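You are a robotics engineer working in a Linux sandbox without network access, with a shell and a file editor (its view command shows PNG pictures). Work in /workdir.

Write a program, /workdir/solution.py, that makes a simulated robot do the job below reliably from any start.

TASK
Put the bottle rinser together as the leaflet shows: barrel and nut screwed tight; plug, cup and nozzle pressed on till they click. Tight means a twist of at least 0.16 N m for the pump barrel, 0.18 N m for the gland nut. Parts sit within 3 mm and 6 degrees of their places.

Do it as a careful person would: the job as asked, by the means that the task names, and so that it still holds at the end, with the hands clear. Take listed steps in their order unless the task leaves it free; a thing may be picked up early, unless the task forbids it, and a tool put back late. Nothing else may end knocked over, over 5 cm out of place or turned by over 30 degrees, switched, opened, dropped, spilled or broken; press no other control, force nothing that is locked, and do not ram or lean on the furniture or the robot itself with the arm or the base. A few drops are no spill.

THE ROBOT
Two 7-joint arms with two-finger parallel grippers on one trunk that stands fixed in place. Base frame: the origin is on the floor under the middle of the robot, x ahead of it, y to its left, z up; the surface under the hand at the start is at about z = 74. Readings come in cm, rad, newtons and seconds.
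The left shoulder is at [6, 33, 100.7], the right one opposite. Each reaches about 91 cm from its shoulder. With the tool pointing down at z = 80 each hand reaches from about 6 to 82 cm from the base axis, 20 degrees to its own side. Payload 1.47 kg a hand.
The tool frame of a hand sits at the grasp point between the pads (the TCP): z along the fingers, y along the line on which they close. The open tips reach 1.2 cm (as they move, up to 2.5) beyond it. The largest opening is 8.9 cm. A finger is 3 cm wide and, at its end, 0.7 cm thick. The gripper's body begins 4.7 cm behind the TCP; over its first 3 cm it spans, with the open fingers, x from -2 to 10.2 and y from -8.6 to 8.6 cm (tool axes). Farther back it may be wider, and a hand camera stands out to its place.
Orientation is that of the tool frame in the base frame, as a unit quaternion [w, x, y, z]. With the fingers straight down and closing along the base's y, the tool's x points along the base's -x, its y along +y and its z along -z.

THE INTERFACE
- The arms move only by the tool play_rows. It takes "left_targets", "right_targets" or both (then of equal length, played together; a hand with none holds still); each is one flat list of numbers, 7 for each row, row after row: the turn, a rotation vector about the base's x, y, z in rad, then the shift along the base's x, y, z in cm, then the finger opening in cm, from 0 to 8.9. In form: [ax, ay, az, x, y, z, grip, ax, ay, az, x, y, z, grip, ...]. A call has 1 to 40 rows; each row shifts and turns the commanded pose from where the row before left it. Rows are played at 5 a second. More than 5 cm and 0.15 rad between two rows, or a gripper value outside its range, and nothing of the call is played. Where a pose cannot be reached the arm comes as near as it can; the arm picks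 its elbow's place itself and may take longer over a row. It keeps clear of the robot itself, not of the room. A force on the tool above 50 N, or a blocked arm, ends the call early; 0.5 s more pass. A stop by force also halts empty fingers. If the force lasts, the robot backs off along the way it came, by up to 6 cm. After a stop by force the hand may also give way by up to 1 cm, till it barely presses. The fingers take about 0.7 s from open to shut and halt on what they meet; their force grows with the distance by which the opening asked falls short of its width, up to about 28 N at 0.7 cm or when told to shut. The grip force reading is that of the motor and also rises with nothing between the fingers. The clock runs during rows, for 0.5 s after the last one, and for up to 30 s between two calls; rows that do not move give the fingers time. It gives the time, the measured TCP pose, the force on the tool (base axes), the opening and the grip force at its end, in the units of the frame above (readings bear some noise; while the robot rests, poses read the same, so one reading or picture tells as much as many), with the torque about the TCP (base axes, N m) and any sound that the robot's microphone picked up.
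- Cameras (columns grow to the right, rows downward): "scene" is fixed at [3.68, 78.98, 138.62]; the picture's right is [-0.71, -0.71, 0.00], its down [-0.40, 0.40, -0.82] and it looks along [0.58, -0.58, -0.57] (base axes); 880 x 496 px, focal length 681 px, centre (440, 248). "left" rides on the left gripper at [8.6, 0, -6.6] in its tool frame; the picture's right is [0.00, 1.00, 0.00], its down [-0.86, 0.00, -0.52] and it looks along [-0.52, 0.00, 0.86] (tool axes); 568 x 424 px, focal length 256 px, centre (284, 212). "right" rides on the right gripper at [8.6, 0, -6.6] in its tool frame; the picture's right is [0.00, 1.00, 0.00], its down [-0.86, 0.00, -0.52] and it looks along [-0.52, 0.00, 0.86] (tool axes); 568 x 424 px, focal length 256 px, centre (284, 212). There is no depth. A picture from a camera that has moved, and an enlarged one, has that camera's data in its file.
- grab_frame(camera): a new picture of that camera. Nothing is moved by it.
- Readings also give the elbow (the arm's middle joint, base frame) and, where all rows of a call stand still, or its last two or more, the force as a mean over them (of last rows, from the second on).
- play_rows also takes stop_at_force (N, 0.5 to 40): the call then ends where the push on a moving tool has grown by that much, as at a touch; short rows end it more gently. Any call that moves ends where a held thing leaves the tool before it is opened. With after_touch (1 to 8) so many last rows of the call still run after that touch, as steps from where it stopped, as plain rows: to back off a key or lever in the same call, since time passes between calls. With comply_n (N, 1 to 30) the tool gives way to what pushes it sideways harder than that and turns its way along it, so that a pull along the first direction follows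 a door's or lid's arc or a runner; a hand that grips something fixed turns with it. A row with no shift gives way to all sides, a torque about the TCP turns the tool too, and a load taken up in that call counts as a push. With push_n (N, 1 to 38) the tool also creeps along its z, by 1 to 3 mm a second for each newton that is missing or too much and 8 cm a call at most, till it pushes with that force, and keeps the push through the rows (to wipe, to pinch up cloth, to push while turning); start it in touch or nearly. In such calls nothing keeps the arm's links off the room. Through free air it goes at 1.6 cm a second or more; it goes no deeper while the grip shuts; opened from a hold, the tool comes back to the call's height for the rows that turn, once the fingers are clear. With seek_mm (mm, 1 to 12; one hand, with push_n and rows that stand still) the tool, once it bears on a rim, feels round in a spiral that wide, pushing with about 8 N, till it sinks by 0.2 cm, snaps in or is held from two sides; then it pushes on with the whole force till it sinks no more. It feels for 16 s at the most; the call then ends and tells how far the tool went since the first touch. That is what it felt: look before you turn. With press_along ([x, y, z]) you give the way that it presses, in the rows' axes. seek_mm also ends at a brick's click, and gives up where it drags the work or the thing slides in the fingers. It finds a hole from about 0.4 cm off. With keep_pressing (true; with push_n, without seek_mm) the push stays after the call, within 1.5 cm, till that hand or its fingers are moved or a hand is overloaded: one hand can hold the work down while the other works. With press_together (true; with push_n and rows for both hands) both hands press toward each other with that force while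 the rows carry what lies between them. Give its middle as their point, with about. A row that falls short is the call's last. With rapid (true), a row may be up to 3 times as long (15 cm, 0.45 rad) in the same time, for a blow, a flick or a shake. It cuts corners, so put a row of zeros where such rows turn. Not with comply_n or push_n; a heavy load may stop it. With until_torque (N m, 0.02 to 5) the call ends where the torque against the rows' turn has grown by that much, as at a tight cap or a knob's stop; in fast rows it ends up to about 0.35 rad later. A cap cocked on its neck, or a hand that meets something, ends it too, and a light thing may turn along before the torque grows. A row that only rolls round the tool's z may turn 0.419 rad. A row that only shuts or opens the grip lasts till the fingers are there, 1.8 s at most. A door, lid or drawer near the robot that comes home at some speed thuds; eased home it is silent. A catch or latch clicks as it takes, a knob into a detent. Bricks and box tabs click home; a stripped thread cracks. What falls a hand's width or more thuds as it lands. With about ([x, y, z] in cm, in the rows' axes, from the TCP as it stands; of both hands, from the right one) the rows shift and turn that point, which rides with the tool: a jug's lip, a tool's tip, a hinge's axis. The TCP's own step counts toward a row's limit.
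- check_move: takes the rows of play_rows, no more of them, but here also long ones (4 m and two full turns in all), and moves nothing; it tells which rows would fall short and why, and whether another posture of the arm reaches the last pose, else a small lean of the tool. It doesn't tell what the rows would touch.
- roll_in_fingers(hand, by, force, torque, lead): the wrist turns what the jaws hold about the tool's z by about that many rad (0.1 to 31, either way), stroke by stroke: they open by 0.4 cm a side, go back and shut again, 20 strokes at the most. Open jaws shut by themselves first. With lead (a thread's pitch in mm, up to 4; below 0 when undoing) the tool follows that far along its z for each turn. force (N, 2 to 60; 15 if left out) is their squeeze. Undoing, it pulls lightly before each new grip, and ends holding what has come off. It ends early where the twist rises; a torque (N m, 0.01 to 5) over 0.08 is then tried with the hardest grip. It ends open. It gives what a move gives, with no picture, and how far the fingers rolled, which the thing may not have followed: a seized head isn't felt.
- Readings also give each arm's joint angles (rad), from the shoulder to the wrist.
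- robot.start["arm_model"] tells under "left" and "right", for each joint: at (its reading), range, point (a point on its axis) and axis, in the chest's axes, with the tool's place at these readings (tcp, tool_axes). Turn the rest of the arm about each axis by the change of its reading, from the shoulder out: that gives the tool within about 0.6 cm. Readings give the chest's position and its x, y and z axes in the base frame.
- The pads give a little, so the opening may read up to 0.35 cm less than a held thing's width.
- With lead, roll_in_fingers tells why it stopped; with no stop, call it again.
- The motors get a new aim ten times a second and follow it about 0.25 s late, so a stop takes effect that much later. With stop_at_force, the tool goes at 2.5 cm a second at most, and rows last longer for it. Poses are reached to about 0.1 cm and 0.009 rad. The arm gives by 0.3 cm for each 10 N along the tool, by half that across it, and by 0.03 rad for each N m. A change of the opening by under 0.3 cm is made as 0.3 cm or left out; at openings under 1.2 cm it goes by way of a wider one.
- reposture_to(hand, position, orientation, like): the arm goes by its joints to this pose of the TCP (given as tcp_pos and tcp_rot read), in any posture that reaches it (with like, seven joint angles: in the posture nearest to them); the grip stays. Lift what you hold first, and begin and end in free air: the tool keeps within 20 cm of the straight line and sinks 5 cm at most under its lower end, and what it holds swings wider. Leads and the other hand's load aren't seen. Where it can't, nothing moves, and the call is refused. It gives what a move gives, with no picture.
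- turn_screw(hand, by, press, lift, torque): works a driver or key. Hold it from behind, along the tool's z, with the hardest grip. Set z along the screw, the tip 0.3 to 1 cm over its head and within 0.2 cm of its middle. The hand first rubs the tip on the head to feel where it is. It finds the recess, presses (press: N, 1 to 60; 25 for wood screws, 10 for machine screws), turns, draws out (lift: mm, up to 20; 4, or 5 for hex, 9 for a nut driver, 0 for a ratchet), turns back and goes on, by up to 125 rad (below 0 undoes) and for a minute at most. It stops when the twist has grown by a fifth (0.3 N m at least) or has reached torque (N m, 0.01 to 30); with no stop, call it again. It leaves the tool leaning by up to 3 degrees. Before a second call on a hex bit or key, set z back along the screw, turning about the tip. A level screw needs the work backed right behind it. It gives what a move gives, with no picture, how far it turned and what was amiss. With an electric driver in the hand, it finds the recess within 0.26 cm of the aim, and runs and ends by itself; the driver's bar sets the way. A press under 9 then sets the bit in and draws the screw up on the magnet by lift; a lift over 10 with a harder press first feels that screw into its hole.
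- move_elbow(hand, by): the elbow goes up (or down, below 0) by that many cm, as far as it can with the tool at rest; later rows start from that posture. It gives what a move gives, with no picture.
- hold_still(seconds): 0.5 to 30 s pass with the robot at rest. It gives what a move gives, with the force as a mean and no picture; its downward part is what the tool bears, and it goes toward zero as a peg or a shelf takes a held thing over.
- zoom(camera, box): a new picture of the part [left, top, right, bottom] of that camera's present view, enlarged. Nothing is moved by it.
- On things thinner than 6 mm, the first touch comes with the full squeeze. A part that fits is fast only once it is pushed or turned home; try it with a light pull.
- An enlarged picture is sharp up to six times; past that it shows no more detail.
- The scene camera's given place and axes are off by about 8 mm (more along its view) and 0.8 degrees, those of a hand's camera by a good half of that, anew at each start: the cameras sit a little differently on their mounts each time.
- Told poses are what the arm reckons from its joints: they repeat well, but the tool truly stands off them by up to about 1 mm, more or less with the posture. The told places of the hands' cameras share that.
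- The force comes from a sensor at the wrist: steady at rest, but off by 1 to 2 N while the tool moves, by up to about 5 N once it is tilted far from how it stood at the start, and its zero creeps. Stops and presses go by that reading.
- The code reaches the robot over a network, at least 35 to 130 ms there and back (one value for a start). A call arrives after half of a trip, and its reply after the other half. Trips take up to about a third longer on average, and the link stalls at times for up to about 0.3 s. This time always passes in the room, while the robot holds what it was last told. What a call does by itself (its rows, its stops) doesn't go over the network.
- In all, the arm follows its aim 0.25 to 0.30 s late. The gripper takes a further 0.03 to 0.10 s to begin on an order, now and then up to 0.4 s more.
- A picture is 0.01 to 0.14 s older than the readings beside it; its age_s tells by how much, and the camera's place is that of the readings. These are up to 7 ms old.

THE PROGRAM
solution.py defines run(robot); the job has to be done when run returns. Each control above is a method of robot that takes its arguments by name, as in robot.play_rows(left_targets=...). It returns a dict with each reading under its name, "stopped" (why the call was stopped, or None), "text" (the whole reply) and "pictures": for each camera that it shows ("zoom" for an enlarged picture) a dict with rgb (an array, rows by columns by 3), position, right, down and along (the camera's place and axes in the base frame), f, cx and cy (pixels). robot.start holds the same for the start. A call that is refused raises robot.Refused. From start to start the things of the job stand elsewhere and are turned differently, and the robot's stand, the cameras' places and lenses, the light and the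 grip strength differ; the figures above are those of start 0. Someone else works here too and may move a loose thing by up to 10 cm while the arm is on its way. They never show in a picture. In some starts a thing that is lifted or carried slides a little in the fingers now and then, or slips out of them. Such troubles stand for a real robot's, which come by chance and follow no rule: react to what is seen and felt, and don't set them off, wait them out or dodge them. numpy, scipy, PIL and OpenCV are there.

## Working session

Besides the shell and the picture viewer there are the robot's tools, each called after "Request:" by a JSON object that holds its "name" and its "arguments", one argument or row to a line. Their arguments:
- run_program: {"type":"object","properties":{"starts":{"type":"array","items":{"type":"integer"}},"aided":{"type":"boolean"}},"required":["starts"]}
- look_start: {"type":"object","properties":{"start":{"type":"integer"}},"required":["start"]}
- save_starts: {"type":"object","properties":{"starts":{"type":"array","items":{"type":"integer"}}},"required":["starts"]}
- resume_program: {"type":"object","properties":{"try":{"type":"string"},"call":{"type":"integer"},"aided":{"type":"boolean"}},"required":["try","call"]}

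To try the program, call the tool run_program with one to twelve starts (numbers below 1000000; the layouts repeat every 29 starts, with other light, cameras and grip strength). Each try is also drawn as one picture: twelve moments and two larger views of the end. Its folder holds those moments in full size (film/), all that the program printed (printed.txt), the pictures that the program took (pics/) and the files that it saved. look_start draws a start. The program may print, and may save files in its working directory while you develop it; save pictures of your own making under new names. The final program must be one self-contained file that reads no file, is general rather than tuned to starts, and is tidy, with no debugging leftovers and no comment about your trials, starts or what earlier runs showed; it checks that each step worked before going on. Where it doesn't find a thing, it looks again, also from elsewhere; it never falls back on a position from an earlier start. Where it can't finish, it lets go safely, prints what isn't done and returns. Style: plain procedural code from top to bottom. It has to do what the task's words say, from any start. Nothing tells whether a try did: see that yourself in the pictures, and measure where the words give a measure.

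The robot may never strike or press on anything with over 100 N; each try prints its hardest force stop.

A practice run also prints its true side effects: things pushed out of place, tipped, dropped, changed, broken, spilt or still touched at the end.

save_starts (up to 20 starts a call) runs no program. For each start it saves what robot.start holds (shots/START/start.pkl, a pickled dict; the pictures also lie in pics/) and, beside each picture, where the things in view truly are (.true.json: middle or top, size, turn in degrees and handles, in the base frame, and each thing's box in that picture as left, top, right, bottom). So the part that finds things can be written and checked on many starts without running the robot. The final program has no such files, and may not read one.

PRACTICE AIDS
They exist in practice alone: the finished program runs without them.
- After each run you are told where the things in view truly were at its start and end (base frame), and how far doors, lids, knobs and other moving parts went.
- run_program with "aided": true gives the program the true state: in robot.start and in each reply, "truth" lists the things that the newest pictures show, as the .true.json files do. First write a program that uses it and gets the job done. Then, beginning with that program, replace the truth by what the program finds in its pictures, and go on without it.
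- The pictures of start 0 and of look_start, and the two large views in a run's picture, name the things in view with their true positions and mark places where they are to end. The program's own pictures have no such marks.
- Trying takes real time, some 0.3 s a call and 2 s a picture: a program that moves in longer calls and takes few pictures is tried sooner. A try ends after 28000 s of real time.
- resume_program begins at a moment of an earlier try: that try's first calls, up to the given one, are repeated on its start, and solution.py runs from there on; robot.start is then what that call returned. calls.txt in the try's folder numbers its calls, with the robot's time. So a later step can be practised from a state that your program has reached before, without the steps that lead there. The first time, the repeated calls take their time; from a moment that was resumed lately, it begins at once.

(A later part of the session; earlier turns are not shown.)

```bash
cd /workdir && cat src/g_handle.py src/e_room.py
```

```text
# ---------------------------------------------------------------- taking and putting down

# Width between the pads, height of the gripped point, its depth behind the finger tips, and
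# the tool's pitches against the part with which it can be fitted.
GRIPS = {"bowl": (2.18, 2.4, 0.8, (0, 0.2)), "strainer": (5.39, 1.6, 0.8, (0, 0.25, -0.25)),
         "plug": (1.8, 1.55, 0.55, (0,)), "seal": (0.66, 0.25, 0.15, (0.6, 0.75)),
         "barrel": (3.42, 4.7, 1.5, (0,)), "ball": (1.4, 0.7, 0.45, (0,)),
         "spring": (2.15, 3.75, 0.75, (0,)), "plunger": (0.89, 7.8, 1.6, (0, 0.25, -0.25, 0.45)),
         "bush": (1.81, 1.75, 0.45, (0,)), "nut": (4.2, 1.2, 0.4, (0,)),
         "grid": (5.5, 1.75, 0.33, (-0.65,)), "cup": (5.4, 3.1, 0.5, (0, 0.2)),
         "nozzle": (1.7, 1.1, 0.6, (0,))}
# Heights at which a part may be gripped just to turn it over or to bring it nearer.
SPARE_LEVELS = {"strainer": (1.2, 2.0), "plug": (1.5, 2.05), "seal": (), "barrel": (3.75, 5.0),
                "ball": (0.7,), "spring": (2.25, 3.3), "plunger": (5.8,), "bush": (1.6, 1.95),
                "nut": (0.8, 1.3), "grid": (1.75,), "cup": (3.05,), "nozzle": (0.9, 1.55), "bowl": ()}
SQUEEZED_TO = {"spring": 1.8}
MOST_LEAN = 1.02


def hold_of(name, pitch, level, aside, depth):
    """The part's pose in the tool frame when the pads take it across its axis."""
    axes = pointing_down((0, 0, 0), 0, pitch)[:3, :3].T
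    return frame([aside, 0, tip_reach(GRIPS[name][0]) - depth], axes) @ frame(-level * UP)


def pitch_of(held):
    return np.arctan2(held[0, 2], -held[2, 2])


def wall_hold(pitch, side, depth):
    """The seal stays round only if it is held by its wall; a finger's corner fits into its hole."""
    corner = frame([-1.5, 0, tip_reach(GRIPS["seal"][0])], pointing_down((0, 0, 0), 0, pitch)[:3, :3].T)
    return corner @ frame([-depth / np.tan(2 * pitch), 1.46 * side, depth - height_of("seal")])


def fitting_holds(name):
    """Holds with which the part can be fitted, as (price, held); the best one comes first."""
    _, level, depth, pitches = GRIPS[name]
    if name == "seal":
        return [(0, wall_hold(pitch, side, level + depth)) for pitch in pitches for side in (-1, 1)]
    asides = {"grid": (0.9,), "plug": (0,), "ball": (0, 0.6, -0.6, 1, -1)}.get(name, (0, 0.6, -0.6))
    return [(abs(pitch) + abs(aside) + 5 * higher, hold_of(name, pitch, level, aside, depth - higher))
            for pitch in pitches for aside in asides for higher in (0, 0.1)]


def spare_holds(name, pitches):
    return [(0.3 * index + 0.4 * abs(aside) + 0.5 * (0.9 - depth), hold_of(name, pitch, level, aside, depth))
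            for index, level in enumerate(SPARE_LEVELS[name]) for pitch in pitches
            for aside in (0, -0.65, 0.65, -1.05, 1.05) for depth in (0.9, 0.5, 0.22)]


def openings_for(name):
    """The fingers' opening on their way to the part, and on it."""
    width = GRIPS[name][0]
    return width + (1.0 if name == "seal" else 1.2), SQUEEZED_TO.get(name, width)


def stays_up(name, pose, tool):
    """Whether the finger tips and the camera stay above the level that the part lies on."""
    shut = openings_for(name)[1]
    corners = [(x, y * (shut / 2 + 0.7), tip_reach(shut)) for x in (-1.5, 1.5) for y in (-1, 1)]
    return carry(tool, corners + [(11.5, 0, -5)])[:, 2].min() > lowest_of(name, pose) - 0.05


def grasps_of(name, pose, holds):
    """Yields the ways to take a part with one of these holds as (hand, held, tool), best first."""
    level = turn(UP * np.arctan2(pose[1, 2], pose[0, 2])) @ turn([0, tilt_of(pose), 0])
    spun = [frame(pose[:3, 3], level @ turn(UP * spin)) for spin in YAWS]
    points, options = np.r_[obstacles(name), points_of(name, pose)], []
    for price, held in holds:
        for tool in np.array(spun) @ inverse(held):
            lean, roll = np.arccos(np.clip(-tool[2, 2], -1, 1)), abs(tool[2, 1])
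            if lean < MOST_LEAN and roll < 0.55 and stays_up(name, pose, tool):
                options += [(price + 0.4 * lean + roll + effort(hand, tool), hand, held, tool)
                            for hand in HANDS if within_reach(hand, tool)]
    return cheapest_first(options, lambda hand, _, tool: tightness(hand, tool, openings_for(name), points))


def room_round(spots, name):
    """How far the part would be from the boards and the other parts at these spots, up to 6 cm."""
    rims = [carry(pose, line_edges(rim_of(board))[0]) for board, pose in rig.boards.items()]
    points = np.concatenate(rims + [obstacles(name)[::3]])
    gaps = np.linalg.norm(spots[:, None, :2] - points[:, :2], axis=2).min(axis=1)
    return np.minimum(gaps - size_of(name), 6)


def free_spots(name, hand):
    """Two places on the bare table in front of the hand, well away from everything."""
    spots = np.array([(x, y * SIDE[hand], TABLE) for x in (34, 37, 40, 43) for y in range(2, 32, 2)])
    room = room_round(spots, name)
    score = room - 0.05 * np.abs(spots[:, :2] - [40, 20 * SIDE[hand]]).sum(axis=1)
    return [spots[index] for index in np.argsort(-score)[:4:3] if room[index] > 1]


def places_for(name, hand, held, lean):
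    """Yields tool poses of this lean that put the held part on a free spot, best first."""
    points, options = obstacles(name), []
    level = pointing_down((0, 0, 0), 0, lean)
    if abs(lean) > MOST_LEAN or not stays_up(name, level @ held, level):
        return iter(())
    for index, spot in enumerate(free_spots(name, hand)):
        for yaw in YAWS:
            tool = pointing_down((0, 0, 0), yaw, lean)
            below = [*middle_of(name, tool @ held)[:2], lowest_of(name, tool @ held)]
            tool = shifted(tool, spot - below)
            options.append((0.5 * index + effort(hand, tool), tool))
    found = cheapest_first(options, lambda tool: tightness(hand, tool, openings_for(name), points))
    return (tool for tool, in found)


def plan_standing(name, pose):
    """A grasp of the part and a pose that then stands it on a free spot, or None."""
    pitches = (0, 0.25, -0.25, 0.45, -0.45, 0.62, -0.62, 0.8, -0.8, 0.96, -0.96)
    holds = [(price + 0.3 * abs(pitch_of(held)), held) for price, held in spare_holds(name, pitches)
             if stays_up(name, np.eye(4), inverse(held))]
    for hand, held, tool in islice(grasps_of(name, pose, fitting_holds(name) + holds), 12):
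        for place in places_for(name, hand, held, pitch_of(held)):
            return hand, held, tool, place
    return None


def laying_leans(name, held, tilt):
    """The tool's leans at which it can set the part down with this tilt."""
    leans = [(pitch_of(held) + sign * tilt + np.pi) % (2 * np.pi) - np.pi for sign in (-1, 1)]
    tools = {lean: pointing_down((0, 0, 0), 0, lean) for lean in leans if abs(lean) < MOST_LEAN}
    return [lean for lean, tool in tools.items() if stays_up(name, tool @ held, tool)]


def plan_laying(name, pose):
    """A grasp of the part and a pose that lays it down so that it can be stood up next.

    A part that stands on its head is at least tilted so far that it settles on its side.
    """
    tilt = tilt_of(pose)
    pitches = [sign * tilt + lean for sign in (-1, 1) for lean in (0, 0.3, -0.3, 0.6, -0.6, 0.95, -0.95)]
    for lying in [tilt] if 0.8 < tilt < 1.9 else (np.pi / 2, 1.9, 2.2):
        holds = [hold for hold in spare_holds(name, pitches) if laying_leans(name, hold[1], lying)]
        for hand, held, tool in islice(grasps_of(name, pose, holds), 30):
            for lean in laying_leans(name, held, lying):
                for place in islice(places_for(name, hand, held, lean), 0, 24, 3):
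                    if tilt > 1.9 or plan_standing(name, place @ held):
                        return hand, held, tool, place
    return None


def held_pose(hand):
    return tool_pose(hand) @ rig.held[hand][1]


def is_gripped(hand, name):
    """Whether the fingers stand as far apart as they do on this part; the cup gives a little."""
    expected = GRIPS[name][0] - (0.35 if name == "cup" else 0.1)
    return abs(opening_of(hand) - expected) < (0.2 if name == "spring" else 0.4)


def refit_held(hand):
    """Refits the pose of the part between the pads to a new picture; tells whether it is seen.

    One picture says little about distance, so unless the part has slid or swung round, it is
    moved only across the line of sight.
    """
    name, held = rig.held[hand]
    view = close_up(hand, name, shifted(held_pose(hand), -0.3 * UP), 1)
    pose, gripped = view.tool @ held, carry(view.tool, [0, 0, tip_reach(GRIPS[name][0]) - 0.4])
    sight, across = unit(gripped - view.camera[:3, 3]), view.tool[:3, 1]
    basis = frame(gripped, np.c_[np.cross(across, sight), across, sight])

    def refitted(start, swing=1e-4):
        slack = (0.1, 0.05, 0.3 if name == "seal" else 1e-4, 1e-4, swing, 1e-4)
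        return start if name == "spring" else fit(name, start, [view], (0.1, 0.05, 0.03), slack, basis)

    options = [(0, refitted(pose))]
    if name == "seal":
        options += [(0, refitted(shifted(pose, off * basis[:3, 0]))) for off in (-0.45, -0.3, -0.15, 0.15, 0.3)]
    for slide in np.arange(-0.55, GRIPS[name][2] + 0.9, 0.17) if name != "seal" else ():
        slid = fit(name, shifted(pose, -slide * UP), [view], (0.1, 0.05, 0.03), (1e-4, 1e-4, 0.3) + (1e-4,) * 3)
        if abs(slid[2, 3] - pose[2, 3]) > 0.15:
            options.append((0.04, refitted(slid)))
    for swing in (0, 0.15, -0.15) if name not in ("spring", "seal") else ():
        swung = refitted(basis @ frame(axes=turn([0, swing, 0])) @ inverse(basis) @ pose, 0.1)
        angle = np.linalg.norm(difference(swung, pose)[:3])
        if angle > 0.02:
            options.append((0.06 + 0.4 * angle, swung))
    score, pose = max(((agreement(name, option, view) - doubt, option) for doubt, option in options),
                      key=lambda option: option[0])
    if score > 0.25:
        rig.held[hand] = name, inverse(view.tool) @ pose
    return score > 0.25 or name == "spring"


def is_held(hand):
    """Whether the part is between the pads as it should be."""
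    name = rig.held[hand][0]
    return is_gripped(hand, name) and (name in ("bowl", "ball", "cup") or refit_held(hand))


def see_held(hand):
    if not is_held(hand):
        raise Trouble(f"the {rig.held[hand][0]} is not held as it should be")


def take(name, hand, held, tool, views):
    """Grips a loose part and lifts it a little."""
    pose, (wide, shut) = rig.loose[name], openings_for(name)
    top = points_of(name, pose)[:, 2].max() if name != "bowl" else TABLE + 6
    back = approach_of(tool) * np.clip(top + 2 - carry(tool, hand_points(round(shut, 1)))[:, 2].min(), 2, 7)
    travel(hand, shifted(tool, back), min(wide + 2, OPEN))
    rest(hand)
    if name not in ("spring", "ball"):
        view, others = close_up(hand, name, pose), things(name)
        again = fit(name, pose, views + [view], (0.12, 0.06), SETTLED if tilt_of(pose) < 0.02 else FREE,
                    others=others)
        if agreement(name, again, view, others) < 0.35:
            again = fit(name, again, [view], (0.2, 0.1, 0.05), (0.15, 0.15) + (1e-4,) * 4, view.camera, others)
        if agreement(name, again, view, others) > 0.19:
            tool, pose = again @ inverse(pose) @ tool, again
        elif rig.mishaps % 4 < 3:
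            raise Trouble(f"the {name} is no longer where it was")
    rig.grip[hand] = wide
    go(hand, [shifted(tool, back)] * 3)
    move(hand, tool, 1.0, stop_at_force=6)
    rest(hand)
    if np.linalg.norm((tool_pose(hand) - tool)[:3, 3]) > 0.45:
        raise Trouble(f"the fingers met something on their way to the {name}")
    truly = inverse(tool_pose(hand)) @ pose
    set_grip(hand, SQUEEZED_TO.get(name, 0))
    if not is_gripped(hand, name):
        raise Trouble(f"the fingers did not close on the {name}")
    rig.held[hand] = name, shifted(truly, (held - truly)[:3] @ [0, 0, GRIPS[name][1], 1] * [0, 1, 0])
    del rig.loose[name]
    go(hand, [shifted(rig.aim[hand], 2.5 * approach_of(tool))], 0.7)
    rest(hand)
    see_held(hand)


def release(hand, opening, lift):
    """Lets the part go, first only loosely so that the pads still guide it, and draws back."""
    name = rig.held[hand][0]
    rig.held[hand] = None
    if name != "seal":
        set_grip(hand, max(GRIPS[name][0], opening_of(hand)) + 0.4)
    set_grip(hand, max(opening, opening_of(hand) + 0.4))
    go(hand, [shifted(rig.aim[hand], lift * approach_of(rig.aim[hand]))], 1.5)


def lower(hand, goal, beyond):
    """Goes down to the goal and a little beyond it, till the tool touches something."""
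    if not move(hand, shifted(goal, 0.7 * UP), 0.5, stop_at_force=3)["stopped"]:
        move(hand, shifted(goal, -beyond * UP), 0.2, stop_at_force=2.5)
    rest(hand)


def put_down(hand, place):
    """Sets the held part on the table from about this pose of the tool."""
    name = rig.held[hand][0]
    travel(hand, shifted(place, 2.5 * UP))
    rest(hand)
    beyond = 0.3 if is_held(hand) else 1.2
    held = rig.held[hand][1]
    if tilt_of(place @ held) < 0.3:
        place = upright_over(held, (place @ held)[:3, 3], place)
    lower(hand, shifted(place, UP * (TABLE - lowest_of(name, place @ held))), beyond)
    rig.loose[name] = shifted(held_pose(hand), UP * (TABLE - lowest_of(name, held_pose(hand))))
    release(hand, openings_for(name)[0] + (0.6 if name != "seal" else 0), 3)


def upright_over(held, target, like):
    """The tool pose nearest to the given one that holds the part upright with its foot there."""
    tool = frame(axes=tipped((like @ held)[:3, 2]).T @ like[:3, :3])
    return shifted(tool, target - (tool @ held)[:3, 3])


def shift_seal(pose):
    """Takes the seal round its outside, too lightly to squash it, and sets it down a little aside."""
    points, middle = obstacles("seal"), middle_of("seal", pose)
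    start = np.array([*middle[:2], lowest_of("seal", pose)])
    spots = start + 4.5 * CIRCLE
    floors = floor_under(spots[:, None] + np.r_[2.2 * CIRCLE, CIRCLE])
    room = np.linalg.norm(spots[:, None, :2] - points[:, :2], axis=2).min(axis=1, initial=6)
    best = np.argmax(room - 5 * np.ptp(floors, axis=1) - abs(floors.max(axis=1) - start[2]))
    end = np.array([*spots[best, :2], floors[best].max()])
    tools = [pointing_down(start + UP * (tip_reach(3.5) + 0.05), yaw) for yaw in YAWS]
    options = [(effort(hand, tool), hand, tool) for hand in HANDS for tool in tools]
    for hand, tool in cheapest_first(options, lambda hand, tool: tightness(hand, tool, (4.6, 3.5), points)):
        travel(hand, shifted(tool, 2.5 * UP), 4.6)
        lower(hand, tool, 0)
        set_grip(hand, 3.42)
        over = shifted(tool, UP * (max(end[2] - start[2], 0) + 1.1))
        play(hand, rows_through(hand, [over, shifted(over, (end - start) * [1, 1, 0])], 0.8))
        lower(hand, shifted(rig.aim[hand], UP * (end[2] - start[2] + tool[2, 3] - rig.aim[hand][2, 3])), -0.1)
        set_grip(hand, 4.6)
        rig.loose["seal"] = frame([*rig.aim[hand][:2, 3], end[2]])
        return rise(hand, rig.aim[hand][2, 3] + 3)
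    raise Trouble("the fingers can't get at the seal")


def lift_out(name, pose):
    """Takes a part that lies hemmed in by its two ends, and lays it on a free spot."""
    length, points = height_of(name), obstacles(name)
    openings, azimuth = (min(length + 1, OPEN), length), np.arctan2(pose[1, 2], pose[0, 2])
    middle = [*middle_of(name, pose)[:2], lowest_of(name, pose) + 0.3 + tip_reach(length)]
    tools = [pointing_down(middle, azimuth + side * np.pi / 2) @ frame([aside, 0, 0])
             for side in (-1, 1) for aside in (0, 0.6, -0.6, 1.1, -1.1)]
    options = [(effort(hand, tool) + np.linalg.norm(tool[:3, 3] - middle), hand, tool)
               for hand in HANDS for tool in tools if abs(pose[2, 2]) < 0.6 and length < OPEN]
    for hand, tool in cheapest_first(options, lambda hand, tool: tightness(hand, tool, openings, points)):
        for place in places_for(name, hand, inverse(tool) @ pose, 0):
            travel(hand, shifted(tool, 7 * UP), openings[0])
            lower(hand, tool, 0)
            set_grip(hand, length - 0.5)
            rig.held[hand] = name, inverse(tool) @ rig.loose.pop(name)
            return put_down(hand, place)
    raise Trouble(f"the fingers can't get at the {name}")


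def fetch(name):
    """Gets the part into a hand, ready to be fitted; stands it up or frees it first if it has to."""
    for _ in range(6):
        views = seek(name)
        pose = rig.loose[name]
        for hand, held, tool in grasps_of(name, pose, fitting_holds(name)):
            take(name, hand, held, tool, views)
            return hand
        if name == "seal":
            shift_seal(pose)
        elif plan := plan_standing(name, pose) or plan_laying(name, pose):
            take(name, *plan[:3], views)
            put_down(plan[0], plan[3])
        else:
            lift_out(name, pose)
    raise Trouble(f"the {name} won't come to lie as it should")


# ---------------------------------------------------------------- keeping clear of things

BODY_BOXES = np.array([[(-2.6, -5, -8), (2.8, 5, -4.7)], [(-3.6, -5, -13), (3.6, 5, -8)],
                       [(-5.9, -1.9, -12.1), (-3, 1.9, -7.7)], [(6.5, -2.2, -10), (11, 2.2, -5.4)],
                       [(2, -1.5, -14), (9, 1.5, -8)], [(-4.8, -4.8, -32), (4.8, 4.8, -13)]])
YAWS = np.arange(24) * np.pi / 12
NEAREST = 21


def hand_boxes(opening):
    return np.concatenate([finger_boxes(opening), BODY_BOXES])


@cache
def hand_points(opening):
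    """Points all over the hand in the tool frame, closest together on the fingers."""
    clouds = []
    for low, high in hand_boxes(opening):
        spacing = np.clip(-0.2 * high[2], 0.35, 1.6)
        steps = [np.linspace(a, b, int((b - a) / spacing) + 2) for a, b in zip(low, high)]
        points = np.stack(np.meshgrid(*steps), axis=-1).reshape(-1, 3)
        clouds.append(points[((points == low) | (points == high)).any(axis=1)])
    return np.concatenate(clouds)


def points_of(name, pose):
    return carry(pose, surface_of(name, 0.2 + 0.05 * size_of(name)))


def obstacles(but=None):
    return np.concatenate([points_of(*thing) for thing in things(but)] + [np.zeros((0, 3))])


def clearance(tool, opening, points):
    """How far the hand stays from the furniture and from these points, up to 0.6 cm."""
    local = hand_points(round(opening, 1))
    hand = carry(tool, local) + np.outer(np.where(local[:, 2] > -1, 0.12, -0.4), UP)
    hand = hand[(hand[:, 2] < TABLE + 3) | (hand[:, 0] > rig.leaflet[0, 3] - 8)]
    room = 0.0
    for margin in (0.15, 0.35, 0.6):
        if (hand[:, 2] < rig.ground[cells_of(hand + margin * CIRCLE[::8, None])]).any():
            break
        room = margin
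    near = carry(inverse(tool), points)
    near = near[(np.abs(near - [2.5, 0, -14]) < [9.5, 9.5, 18]).all(axis=1), None]
    boxes = hand_boxes(opening)
    outside = np.maximum(boxes[:, 0] - near, near - boxes[:, 1]).clip(0)
    return np.linalg.norm(outside, axis=2).min(initial=room)


def rise_needed(points, margin=1.5):
    """How far these points must rise to pass over everything; below 0 if they could sink."""
    rise = (rig.ground[cells_of(points + [margin, 0, 0])] - points[:, 2]).max()
    for name, pose in things():
        middle, cloud = middle_of(name, pose), points_of(name, pose)
        radius = np.linalg.norm(cloud[:, :2] - middle[:2], axis=1).max()
        over = np.linalg.norm(points[:, :2] - middle[:2], axis=1) < radius + margin
        rise = max(rise, cloud[:, 2].max() - points[over, 2].min(initial=1e3))
    return rise + margin


def moving_points(hand, wider):
    """Points of the hand and of what it holds, in the tool frame."""
    clouds = [hand_points(round(opening, 1))[::5] for opening in (opening_of(hand), wider)]
    return np.concatenate(clouds + ([points_of(*rig.held[hand])] if rig.held[hand] else []))


def in_range(hand, pose):
    """The pose, shifted level so that the wrist is neither too far out nor too near the trunk."""
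    away = flange_of(hand, pose)
    too_far = np.linalg.norm(away[:2]) - np.sqrt(max(72 ** 2 - max(away[2], 14) ** 2, 0))
    return shifted(pose, [max(NEAREST - away[0], 0), 0, 0] - max(too_far, 0) * unit(away * [1, 1, 0]))


def way_over(hand, goal, joints, opening):
    """Poses that lead up, across over everything and down to the goal.

    The wrist turns the way that its joints allow, and does so well in front of the leaflet.
    """
    start, first, cloud = rig.aim[hand], joints_of(hand), moving_points(hand, opening)
    distance = np.linalg.norm((goal - start)[:2, 3])
    count = int(max(np.abs(joints - first).max() / 0.25, distance / 3)) + 1
    shares = np.linspace(0, 1, count + 1)
    axes = [start[:3, :3]] + [arm_pose(hand, first + share * (joints - first))[0][:3, :3]
                              for share in shares[1:-1]] + [goal[:3, :3]]
    line = [in_range(hand, frame(start[:3, 3] + share * (goal - start)[:3, 3], turned))
            for share, turned in zip(shares, axes)]
    ways = []
    for limit in (200, 66, 56):
        way = [start] + [shifted(pose, [min(limit - pose[0, 3], 0), 0, 0]) for pose in line] + [goal]
        level = max(pose[2, 3] + rise_needed(carry(pose, cloud)) for pose in way)
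        if distance > 6:
            level = max(level, TABLE + 9 - min((cloud @ turned[2]).min() for turned in axes))
        ways.append((level - 0.02 * min(limit, 76), way, level))
        if level < TABLE + 17:
            break
    _, way, level = min(ways, key=lambda option: option[0])
    way = [shifted(pose, UP * max(level - pose[2, 3], 0)) for pose in way]
    return way[:1] + [pose for last, pose in zip(way, way[1:]) if np.abs(pose - last).max() > 1e-3]


def go(hand, poses, step=3.5, **options):
    """A move that must not be stopped."""
    if poses and play(hand, rows_through(hand, poses, step), **options)["stopped"]:
        raise Trouble(f"the {hand} hand was stopped: {rig.reading['stopped']}")


def travel(hand, goal, opening=None):
    """Takes the hand to the goal, changing its opening once it is up; the other makes room first."""
    if rig.working not in (None, hand):
        park(rig.working)
    rig.working, joints = hand, posture_for(hand, goal)
    if joints is None:
        raise Trouble(f"the {hand} hand can't reach a pose")
    opening = rig.grip[hand] if opening is None else opening
    way = way_over(hand, goal, joints, opening)
    if way[0][2, 3] > rig.aim[hand][2, 3] + 0.1:
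        go(hand, way[:1], 2.5)
    rig.grip[hand] = opening
    go(hand, way[1:] or way, 3.0 if rig.held[hand] else 4.5)
    short = np.linalg.norm(difference(tool_pose(hand), way[-1]) * np.repeat([15, 1], 3))
    if short > 2 or abs(joints_of(hand)[4] - joints[4]) > 1.8:
        rise(hand, TABLE + 26)
        high = shifted(way[-1], UP * max(TABLE + 26 - way[-1][2, 3], 0))
        reposture(hand, in_range(hand, high), joints)
        go(hand, way_over(hand, goal, joints, opening))
    if np.abs(rig.aim[hand] - goal).max() > 1e-3:
        go(hand, [goal], 2.5, **({"stop_at_force": 10} if rig.held[hand] else {}))


def rise(hand, level):
    go(hand, [shifted(rig.aim[hand], UP * max(level - rig.aim[hand][2, 3], 0))], 2.5)


def parking_pose(hand):
    return pointing_down([28, 42 * SIDE[hand], TABLE + 26], 1.4 * SIDE[hand])


def park(hand):
    """Takes the empty hand aside, and brings its elbow back if that has swung far round."""
    rig.working, pose = None, parking_pose(hand)
    travel(hand, pose, OPEN)
    if abs(joints_of(hand)[0] - posture_for(hand, pose)[0]) > 1.3:
        reposture(hand, pose, posture_for(hand, pose))
    rig.working = None


def effort(hand, tool):
    """A rough price for holding the tool so: far out, close in, across, turned round, after a change."""
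    away = flange_of(hand, tool)
    facing = unit(away[:2]) @ unit(tool[:2, 0])
    return (max(np.linalg.norm(away) - 62, 0) / 30 + max(NEAREST - away[0], 0) / 8
            + max(-SIDE[hand] * tool[1, 3] - 5, 0) / 15 + 0.1 * (1 - facing) + 0.5 * (facing < -0.85)
            + 0.3 * (rig.working not in (None, hand)))


def awkwardness(joints):
    """A price for a wrist that is near the end of its turn, straight or bent backward."""
    return max(abs(joints[6]) - 2.4, 0) + np.clip(0.3 - joints[5], 0, 0.4) + max(abs(joints[4]) - 1.2, 0)


def cheapest_first(options, surcharge):
    """Yields options, given as (price, ...), by their price plus a surcharge that is slow to
    work out; a surcharge of None rules an option out. After mishaps chance has a say, too."""
    queue = sorted((option[0] + 0.25 * rig.mishaps * rig.chance.random(), index, False)
                   for index, option in enumerate(options))
    while queue:
        price, index, final = heapq.heappop(queue)
        if final:
            yield options[index][1:]
        elif (more := surcharge(*options[index][1:])) is not None:
            heapq.heappush(queue, (price + more, index, True))


def approach_of(tool):
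    """The way that is nearest to straight up and slides the pads along themselves."""
    return unit(UP - tool[2, 1] * tool[:3, 1])


def tightness(hand, tool, openings, points):
    """A price for how narrowly the hand gets to this pose, or None if it doesn't."""
    room = 1.0
    for back in (0, 1, 2.5, 5):
        room = min(room, clearance(shifted(tool, back * approach_of(tool)), openings[0], points))
        if room < 0.1:
            return None
    joints = posture_for(hand, tool)
    if joints is None or posture_for(hand, shifted(tool, 7 * approach_of(tool))) is None:
        return None
    if clearance(tool, openings[1], np.zeros((0, 3))) < 0.1:
        return None
    return 3 * max(0.45 - room, 0) + awkwardness(joints)
```

```bash
cd /workdir && cat src/h_job.py
```

```text
# ---------------------------------------------------------------- fitting a part

# What guides each part in, then heights of the part's foot over the table: just above the guide,
# how far it is lowered, below which it has entered, and where it ends up.
SEATS = {"strainer": ("bowl", 1.65, 0.6, 1.02, 0.8), "plug": ("drain", 2.0, 0.9, 1.75, 0.85),
         "seal": ("bowl", 3.6, 3.2, 3.5, 1.35), "barrel": ("bowl", 3.55, 2.5, 3.05, 1.87),
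         "ball": ("barrel", 10.0, 9.2, 9.75, 2.9), "spring": ("barrel", 9.7, 6.5, 8.8, 3.15),
         "plunger": ("barrel", 9.7, 7.6, 9.2, 7.68), "bush": ("plunger", 17.5, 8.8, 16.4, 8.76),
         "nut": ("bush", 10.3, 9.45, 9.65, 8.51), "grid": ("nut", 10.0, 5.2, 5.8, 5.45),
         "cup": ("plunger", 17.5, 12.2, 16.4, 12.45), "nozzle": ("plunger", 17.5, 16.2, 17.12, 16.15)}
SCREWED, LEAD, THREAD = ("barrel", "nut"), 0.3, 0.85
ASIDES = [0.075 * np.sqrt(k) * heading(np.pi + 2.4 * (k - 1))[:2] for k in range(11)]


def fitted_pose(name):
    return shifted(rig.bowl, rig.drain + 0.8 * UP if name == "drain" else rig.fitted[name])


def over_seat(name, height):
    return rig.bowl[:3, 3] + (rig.drain if name == "plug" else 0) + height * UP


def stack_top():
    return max([3.2] + [shift[2] + height_of(name) for name, shift in rig.fitted.items() if name != "bowl"])


def align(hand, goal, point, within=0.03):
    """Brings a point of the tool exactly over its place; a hop each time frees the joints."""
    aim = goal
    for count in range(10):
        go(hand, [shifted(aim, 0.4 * UP), aim][count == 0:], 1.0)
        rest(hand)
        off = (carry(tool_pose(hand), point) - carry(goal, point)) * [1, 1, 0]
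        if np.linalg.norm(off) < within + 0.003 * count:
            break
        aim = shifted(rig.aim[hand], (aim - rig.aim[hand])[:3, 3] - 0.4 * off)


def fitting_pose(hand, name):
    """A good pose of the tool with the held part over its seat."""
    held, options, joints = rig.held[hand][1], [], joints_of(hand)
    yaws = [(0, yaw) for yaw in YAWS]
    if name == "plug":
        azimuth = np.arctan2(rig.drain[1], rig.drain[0])
        yaws = [(3 * abs(off) + 0.4 * flip, azimuth + off + flip * np.pi)
                for off in (0, -0.12, 0.12, -0.24, 0.24) for flip in (0, 1)]
    for price, yaw in yaws:
        tool = upright_over(held, over_seat(name, SEATS[name][1]), pointing_down((0, 0, 0), yaw))
        options.append((price + effort(hand, tool), tool))

    def turning(tool):
        posture = posture_for(hand, tool)
        return None if posture is None else 0.05 * abs(posture[6] - joints[6])

    for tool, in cheapest_first(options, turning):
        return tool
    raise Trouble(f"the {hand} hand can't reach the seat of the {name}")


def see_guide(hand, name):
    """The middle of what guides the held part into its seat."""
    guide = SEATS[name][0]
    pose, others = fitted_pose(guide), things(guide) + [(name, held_pose(hand))]
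    if guide == "bowl":
        return pose[:3, 3]
    view = zoom_on(hand, pose[:3, 3] + UP * (height_of(guide) - 0.3), 1.2 + min(radius_of(guide), 2))
    ahead = unit((pose - view.camera)[:3, 3] * [1, 1, 0])
    fits = [fit(guide, shifted(pose, off * ahead), [view], reaches, (0.2, 0.2) + (1e-4,) * 4, others=others)
            for off, reaches in ((0, (0.2, 0.1, 0.05, 0.03)), *((k / 10, (0.05, 0.03)) for k in range(-2, 3)))]
    scores = [agreement(guide, seen, view, others) for seen in fits]
    return np.array([*(fits[np.argmax(scores)] if max(scores) > 0.3 else pose)[:2, 3], TABLE])


def hover(hand, name):
    """Holds the part over the rinser and looks at both."""
    tool = fitting_pose(hand, name)
    for _ in range(3):
        before = rig.bowl
        travel(hand, upright_over(rig.held[hand][1], over_seat(name, stack_top() + 5), tool))
        rest(hand)
        see_held(hand)
        if name != "grid":
            see_bowl(hand)
        if np.linalg.norm(rig.bowl - before) < 1.5:
            break


def has_caught(hand, name):
    """Whether a part that seems to stand too high is on its thread, so that the bowl rises with it."""
    down = rig.aim[hand]
    go(hand, [shifted(down, UP)], 0.4)
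    rest(hand)
    view, others = close_up(hand, "bowl", rig.bowl, 0), things("bowl") + [(name, held_pose(hand))]
    poses = [fit("bowl", shifted(rig.bowl, lift * UP), [view], (0.3, 0.15, 0.07), UPRIGHT, others=others)
             for lift in (0, 1)]
    caught = max(poses, key=lambda pose: agreement("bowl", pose, view, others))[2, 3] > TABLE + 0.5
    if caught:
        lower(hand, down, 0.2)
    return caught


def enter(hand, name, aside):
    """Lowers the held part into its seat, this far aside in the tool's axes; tells if it went in."""
    _, entry, bottom, entered, _ = SEATS[name]
    hover(hand, name)
    held = rig.held[hand][1]
    goal = upright_over(held, see_guide(hand, name) + entry * UP, rig.aim[hand])
    goal = shifted(goal, unit(goal[:3, :2].T * [1, 1, 0]).T @ aside)
    go(hand, [shifted(goal, UP * (rig.aim[hand] - goal)[2, 3])])
    if not move(hand, goal, 0.5, stop_at_force=4)["stopped"]:
        align(hand, goal, held[:3, 3])
        move(hand, shifted(rig.aim[hand], UP * (bottom - entry)), 0.25 if entry - bottom < 3 else 0.4,
             stop_at_force=3)
    rest(hand)
    return held_pose(hand)[2, 3] < TABLE + entered or name in SCREWED and has_caught(hand, name)


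def put_on(name, pressed=False):
    """Fetches the part and gets it into its seat; gives the hand, which still holds it."""
    hand, presses = fetch(name), 0
    for aside in ASIDES[:3 if name == "cup" else None]:
        if enter(hand, name, aside):
            presses += 1
            if not pressed or press(hand, name) or name == "cup" or presses > 2:
                return hand
    raise Trouble(f"the {name} won't go in")


def count_as_fitted(name):
    height = SEATS[name][4] + (THREAD if name in SCREWED else 0)
    rig.fitted[name] = over_seat(name, height) - rig.bowl[:3, 3]


def leave(hand):
    """Lets go of a part that is in its seat."""
    name = rig.held[hand][0]
    count_as_fitted(name)
    release(hand, 2.7 if name == "plug" else openings_for(name)[0], 2)


def unfit(name, why):
    """Counts the part as loose again, so that it is looked for and fitted anew."""
    rig.loose[name] = fitted_pose(name)
    del rig.fitted[name]
    raise Trouble(why)


def inspect(name, guesses):
    """Looks at a fitted part from two sides; gives its pose against the bowl, if it is there."""
    hand, tools = two_looks(name, shifted(rig.bowl, guesses[0][:3, 3]), 14 + 1.4 * size_of(name))
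    views, of_bowl = [], []
    for tool in tools:
        look_from(hand, tool)
        of_bowl.append(see_bowl(hand))
        views.append(close_up(hand, name, shifted(rig.bowl, guesses[0][:3, 3]), 1.5))
    bowl = fit("bowl", rig.bowl, of_bowl, (0.1, 0.05), UPRIGHT, others=things("bowl"))
    rig.bowl, others = frame([*bowl[:2, 3], TABLE]), things(name)
    reaches, slack = (0.25, 0.12, 0.06, 0.04), (0.3, 0.3, 0.4, 0.1, 0.1, 1e-4)
    poses = [fit(name, bowl @ guess, views, reaches, slack, others=others) for guess in guesses]
    upright = fit(name, bowl @ guesses[0], views, reaches[:3], slack[:3] + (1e-4,) * 3, others=others)
    poses += [fit(name, start, views, reaches[2:], slack, others=others) for start in (upright, bowl @ guesses[0])]
    scores = [np.mean([agreement(name, pose, view, others) for view in views]) for pose in poses]
    return inverse(bowl) @ poses[np.argmax(scores)] if max(scores) > 0.3 else None


def seat_guesses(name, *heights):
    return [frame(over_seat(name, height) - rig.bowl[:3, 3]) for height in (SEATS[name][4], *heights)]


def is_seated(name, pose):
    """Whether a pose against the bowl is the part's seat; if so, it is noted."""
    if pose is None:
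        return False
    off = pose[:3, 3] - seat_guesses(name)[0][:3, 3]
    leeway = 0.45 if name in rig.clicked else 0.24
    if np.linalg.norm(off[:2]) > leeway or abs(off[2]) > 0.22 or tilt_of(pose) > 0.075:
        return False
    rig.fitted[name] = pose[:3, 3]
    return True


def lay_in(name):
    """A part that only has to be laid or slid in."""
    if name not in rig.fitted:
        leave(put_on(name))
    if not is_seated(name, inspect(name, seat_guesses(name, SEATS[name][4] + 0.55))):
        unfit(name, f"the {name} doesn't sit right")


def point_fingers(opening, tips, yaws):
    """Brings the working hand's finger tips just over a place; gives the hand and its pose there."""
    hand = rig.working or "right"
    for yaw in yaws:
        tool = pointing_down(tips + UP * tip_reach(opening), yaw)
        if posture_for(hand, tool) is not None:
            travel(hand, shifted(tool, UP * 1.5), opening)
            align(hand, rig.aim[hand], [0, 0, 2.5], 0.06)
            return hand, tool
    raise Trouble(f"the {hand} hand can't reach into the bowl")


def lay_in_seal(name):
    """The seal is dropped over the boss; if it hangs askew, its high side is brushed down.

    Once it is all round the boss, the barrel takes it down the rest of the way.
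    """
    if name not in rig.fitted:
        leave(put_on(name))
    askew = [frame(height * UP - 0.11 * way, tipped(rise * UP - 0.55 * way))
             for way in CIRCLE[::3] for height, rise in ((2.69, 0.81), (2.3, 1.4))]
    for count in range(4):
        pose = inspect(name, seat_guesses(name) + askew)
        if pose is None or np.linalg.norm(pose[:2, 3]) > 0.8:
            break
        if is_seated(name, pose) or count == 3 or points_of(name, pose)[:, 2].max() < 3.3:
            return
        high = -unit(pose[:3, 2] * [1, 1, 0])
        azimuth = np.arctan2(high[1], high[0])
        hand, tool = point_fingers(0, over_seat(name, 3.33) - 2 * high, (azimuth, azimuth + np.pi))
        move(hand, tool, 0.5, stop_at_force=3)
        move(hand, shifted(tool, 1.8 * high), 0.3, stop_at_force=3)
    unfit(name, "the seal is not round the boss")


def look_down_barrel():
    hand = rig.working or "right"
    away = rig.bowl[:3, 3] - shoulder_of(hand)
    tool = pointing_down((0, 0, 0), np.arctan2(away[1], away[0]) + np.pi / 2 * SIDE[hand])
    look_from(hand, shifted(tool, fitted_pose("barrel")[:3, 3] + 21 * UP - (tool @ rig.mount[hand])[:3, 3]))
    return zoom_on(hand, over_seat("barrel", 8), 1.8)


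def drop_in(name):
    """The ball and the spring vanish in the barrel, so they are looked for down its bore."""
    if name not in rig.fitted:
        leave(put_on(name))
    view = look_down_barrel()
    if not shows_in_bore(view, name):
        unfit(name, f"the {name} is not in the barrel")


def shows_in_bore(view, name):
    """The ball shows as a grey disc on the red boss, the spring as a bright ring high up."""
    picture, signs = log_colours(view, 1.5), []

    def colours(radii, height):
        points = fitted_pose("barrel")[:3, 3] + off + np.array(radii)[:, None, None] * CIRCLE
        points[..., 2] = TABLE + height
        return sample(picture, project(view, points))

    for off in np.r_[[0 * UP], 0.1 * CIRCLE[::4], 0.2 * CIRCLE[::2]]:
        if name == "ball":
            redness = [np.median(colours(radii, 3.4) @ [1, -1, 0]) for radii in ((0.3, 0.5), (0.8, 0.9))]
            signs.append((redness[1] - redness[0]) / 0.25)
        else:
            light = colours(np.arange(0.85, 1.2, 0.015), 7.55)[..., 1]
            darkest = np.maximum(np.minimum.accumulate(light), np.minimum.accumulate(light[::-1])[::-1])
            signs.append(np.median((light - darkest).max(axis=0)) / 0.6)
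    return max(signs) > 1


# ---------------------------------------------------------------- pressing and screwing

def downward(hand):
    """The way to press; it leans a little, as the arm gives under the load."""
    return (-UP - 0.2 * unit((rig.bowl[:3, 3] - shoulder_of(hand)) * [1, 1, 0])).tolist()


def press(hand, name):
    """Pushes down harder and harder and then eases off; tells whether the part clicked."""
    idle, clicks = rest(hand)[2], rig.clicks
    for force in (12, 17, 22, 27):
        if rig.clicks == clicks:
            play(hand, still_rows(hand, 5), push_n=force, press_along=downward(hand))
    if rig.clicks > clicks:
        rig.clicked.add(name)
    for _ in range(12):
        load = rest(hand)[2] - idle
        if load < 2.5:
            break
        move(hand, shifted(rig.aim[hand], UP * max(0.03 * load, 0.3)))
    return name in rig.clicked


def press_on(name):
    """A part that has to click; if it didn't in the grip, the finger tips press on its top."""
    if name not in rig.fitted:
        leave(put_on(name, pressed=True))
    for _ in range(3):
        pose = inspect(name, seat_guesses(name, SEATS[name][4] + 0.65))
        if name in rig.clicked and is_seated(name, pose):
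            return
        if pose is None or tilt_of(pose) > 0.2 or np.linalg.norm((pose - seat_guesses(name)[0])[:2, 3]) > 0.35:
            break
        rig.fitted[name] = pose[:3, 3]
        azimuth = np.arctan2(rig.drain[1], rig.drain[0])
        hand, tool = point_fingers(4.4 if name == "cup" else 0,
                                   carry(rig.bowl @ pose, height_of(name) * UP), (azimuth, azimuth + np.pi))
        move(hand, shifted(tool, -0.4 * UP), 0.3, stop_at_force=3)
        if not press(hand, name) and is_seated(name, pose):
            rig.clicked.add(name)
    if name in rig.clicked:
        raise Trouble(f"the {name} clicked but isn't seen in its seat")
    unfit(name, f"the {name} did not click in")


def orbit(hand, name, angle, lead=0.0):
    """Rows that take the tool round a fitted part's axis, sinking by the lead at each turn."""
    count, axis = int(abs(angle) / 0.135) + 1, fitted_pose(name)
    return rows_through(hand, [axis @ frame(UP * lead * a / (2 * np.pi), turn(UP * a)) @ inverse(axis)
                               @ rig.aim[hand] for a in angle * np.arange(1, count + 1) / count], 3)


def twist_on(hand, name):
    force = rest(hand)
    lever = (tool_pose(hand) - fitted_pose(name))[:3, 3] / 100
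    return rig.reading[hand + "_torque"][2] + np.cross(lever, force)[2]


def tighten(hand, name):
    """Twists the part home while pressing down, so that the table holds the bowl.

    Gives the twist that was reached.
    """
    twists = [twist_on(hand, name)]
    set_grip(hand, 0)
    play(hand, still_rows(hand, 3), push_n=11, press_along=downward(hand))
    for push in [11] * 5 + [13] * 3 + [15] * 2:
        angle = 0.13 if twists[-1] - twists[0] < 0.08 else 0.04
        play(hand, orbit(hand, name, -angle) + still_rows(hand, 1), push_n=push, press_along=downward(hand))
        twists.append(twist_on(hand, name))
        if twists[-1] - twists[0] > 0.27:
            break
    set_grip(hand, openings_for(name)[0])
    return max(twists) - max(twists[0], twist_on(hand, name))


def turning_pose(hand, name):
    """The tool's pose at the start of a stroke; round the nut it leans, to miss the plunger."""
    held = hold_of(name, -0.32, 0.75, -0.9, 0.45) if name == "nut" else fitting_holds(name)[0][1]
    away = fitted_pose(name)[:3, 3] - shoulder_of(hand)
    return fitted_pose(name) @ frame(axes=turn(UP * (np.arctan2(away[1], away[0]) - np.pi + 2))) @ inverse(held)


def see_screwed(hand, name):
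    """Measures how high a part stands on its thread."""
    see_bowl(hand)
    pose, others = fitted_pose(name), things(name)
    view = close_up(hand, name, pose)
    poses = [fit(name, shifted(pose, UP * off), [view], (0.2, 0.1, 0.05), (0.1, 0.1, 0.4, 0.02, 0.02, 1e-4),
                 others=others) for off in (0, 0.4, -0.4)]
    scores = [agreement(name, pose, view, others) for pose in poses]
    if max(scores) < 0.3 or tilt_of(poses[np.argmax(scores)]) > 0.1:
        if rig.fitted[name][2] > SEATS[name][4] + 0.65:
            unfit(name, f"the {name} is not on its thread")
        raise Trouble(f"the {name} isn't seen on its thread")
    rig.fitted[name] = middle_of(name, poses[np.argmax(scores)]) - UP * height_of(name) / 2 - rig.bowl[:3, 3]


def screw_on(name):
    """Runs the part down its thread stroke by stroke, and tightens it."""
    wide, seat = openings_for(name)[0], SEATS[name][4]
    if name not in rig.fitted:
        hand = put_on(name)
        if name == "barrel":
            rig.fitted[name] = (held_pose(hand) - rig.bowl)[:3, 3]
            play(hand, orbit(hand, name, -1.0, LEAD), until_torque=0.08)
        leave(hand)
    hand, firm = rig.working or "right", False
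    tool = turning_pose(hand, name)
    travel(hand, shifted(tool, UP * (stack_top() + 1 - rig.fitted[name][2])), wide)
    rest(hand)
    see_screwed(hand, name)
    for _ in range(12):
        tool = turning_pose(hand, name)
        if move(hand, tool, 0.5, stop_at_force=5)["stopped"]:
            raise Trouble(f"the fingers met something on their way round the {name}")
        align(hand, tool, carry(inverse(tool), middle_of(name, fitted_pose(name))), 0.05)
        if rig.fitted[name][2] < seat + (0.22 if firm else 0.06):
            if tighten(hand, name) > 0.22:
                return see_screwed(hand, name)
        else:
            set_grip(hand, 0)
            firm = bool(play(hand, orbit(hand, name, -4, LEAD), until_torque=0.08)["stopped"])
            set_grip(hand, wide)
        turned = turn_vector(tool[:3, :3] @ rig.aim[hand][:3, :3].T)[2]
        play(hand, orbit(hand, name, (turned + 1) % (2 * np.pi) - 1))
        rest(hand)
        see_screwed(hand, name)
    raise Trouble(f"the {name} won't tighten")


# ---------------------------------------------------------------- the job

def begin(robot):
    start = robot.start
    rig.robot, rig.reading = robot, dict(start)
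    rig.chest = frame(start["chest position"], np.array(start["chest axes"]).T)
    rig.arms = {hand: {key: np.array(value, float) for key, value in start["arm_model"][hand].items()}
                for hand in HANDS}
    rig.mount, rig.focal, rig.picture_size, rig.aim, rig.aim_weight = {}, {}, {}, {}, {}
    for hand in HANDS:
        picture = start["pictures"][hand]
        camera = camera_pose(picture)
        rig.mount[hand] = inverse(frame(start[hand + "_tcp_pos"], camera[:3, :3] @ CAMERA_AXES.T)) @ camera
        rig.focal[hand], rig.picture_size[hand] = picture["f"], np.array(picture["rgb"].shape[1::-1])
        reset_aim(hand)
    rig.grip, rig.held, rig.working = dict.fromkeys(HANDS, OPEN), dict.fromkeys(HANDS), None
    rig.loose, rig.fitted, rig.clicked, rig.clicks, rig.surveys = {}, {}, set(), 0, 0
    rig.ground = np.full(MAP_SHAPE, TABLE, np.float32)
    rig.chance = np.random.default_rng(0)


def get_ready():
    """Looks over the table, calibrates both hand cameras on the bowl and finds everything."""
    for hand in HANDS:
        reposture(hand, parking_pose(hand), posture_for(hand, parking_pose(hand)))
    views = survey()
    find_furniture(views)
    rig.loose["bowl"] = find_bowl(views)
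    for hand in ("right", "left"):
        rig.loose["bowl"] = calibrate(hand, rig.loose["bowl"], 4)
        remount(hand, rig.mount[hand], views)
    find_furniture(views)
    find_parts(views)


def find_drain(views):
    places = [shifted(rig.bowl, 5.39 * heading(angle) + 0.8 * UP) for angle in np.arange(0, 6.28, 0.09)]
    others = [("bowl", rig.bowl)]
    scores = [sum(agreement("drain", fit("drain", place, [view], (0.15,), SETTLED), view, others)
                  for view in views[:2]) for place in places]
    drain = fit("drain", places[np.argmax(scores)], views, (0.2, 0.1, 0.05), SETTLED, others=others)
    if max(agreement("drain", drain, view, others) for view in views) < 0.35:
        raise Trouble("the drain is not seen in the bowl")
    rig.drain = (drain - rig.bowl)[:3, 3] * [1, 1, 0]


def set_up_bowl(name):
    """Brings the bowl to a free place where both hands can work all round it."""
    if name not in rig.fitted:
        hand = fetch(name)
        spots = np.array([(x, y, TABLE) for x in (35, 36, 37, 38) for y in range(-8, 11)])
        room = room_round(spots, name) - 0.1 * np.abs(spots - [37, 1, TABLE]).sum(axis=1)
        put_down(hand, upright_over(rig.held[hand][1], spots[room.argmax()], rig.aim[hand]))
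        rig.bowl, rig.fitted[name] = frame([*rig.loose.pop(name)[:2, 3], TABLE]), np.zeros(3)
    for hand in (rig.working, *(other for other in HANDS if other != rig.working)):
        rig.bowl = frame([*calibrate(hand, rig.bowl, 6)[:2, 3], TABLE])
    hand, tools = two_looks(name, rig.bowl, 24)
    views = []
    for tool in tools:
        look_from(hand, tool)
        views.append(see_bowl(hand))
    find_drain(views)


STEPS = (("bowl", set_up_bowl), ("strainer", lay_in), ("plug", press_on), ("seal", lay_in_seal),
         ("barrel", screw_on), ("ball", drop_in), ("spring", drop_in), ("plunger", lay_in),
         ("bush", lay_in), ("nut", screw_on), ("grid", lay_in), ("cup", press_on), ("nozzle", press_on))


def note_fall(hand):
    """Notes where a part that has left the fingers is to be looked for: in its seat, or below them."""
    name, pose = rig.held[hand][0], held_pose(hand)
    rig.held[hand] = None
    if name != "bowl" and np.linalg.norm((pose[:3, 3] - over_seat(name, 0))[:2]) < 2.5:
        count_as_fitted(name)
    else:
        rig.loose[name] = shifted(pose, UP * (floor_under(pose[:3, 3]) - lowest_of(name, pose)))


def free_hands():
    """After a mishap: puts down what is still held, lets go and lifts the hand clear."""
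    hand = rig.working
    if hand is None:
        return
    rest(hand, 1)
    reset_aim(hand)
    if rig.held[hand] and opening_of(hand) > rig.grip[hand] + 0.2:
        name, held = rig.held[hand]
        now = np.arctan2(rig.aim[hand][2, 0], -rig.aim[hand][2, 2])
        for place in chain(*(places_for(name, hand, held, lean) for lean in (pitch_of(held), now))):
            try:
                put_down(hand, place)
            except (Trouble, rig.robot.Refused):
                reset_aim(hand)
            break
    if rig.held[hand]:
        note_fall(hand)
    if rig.grip[hand] < opening_of(hand) - 0.15:
        set_grip(hand, opening_of(hand) + 1)
    for _ in range(2):
        move(hand, shifted(rig.aim[hand], UP * max(TABLE + 12 - rig.aim[hand][2, 3], 0)), 2)


def persist(step, *arguments):
    """Tries a step again after each mishap; tells whether it was done in the end."""
    for mishaps in range(10):
        rig.mishaps = mishaps
        try:
            step(*arguments)
            return True
        except (Trouble, rig.robot.Refused) as trouble:
            print(trouble)
            free_hands()
            if isinstance(trouble, Lost):
                break
    return False


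def run(robot):
    begin(robot)
    left = list(STEPS)
    if persist(get_ready):
        while left and persist(left[0][1], left[0][0]):
            del left[0]
    if rig.working:
        persist(park, rig.working)
    print("Not fitted: " + ", ".join(name for name, _ in left) if left else "The rinser is together.")
```

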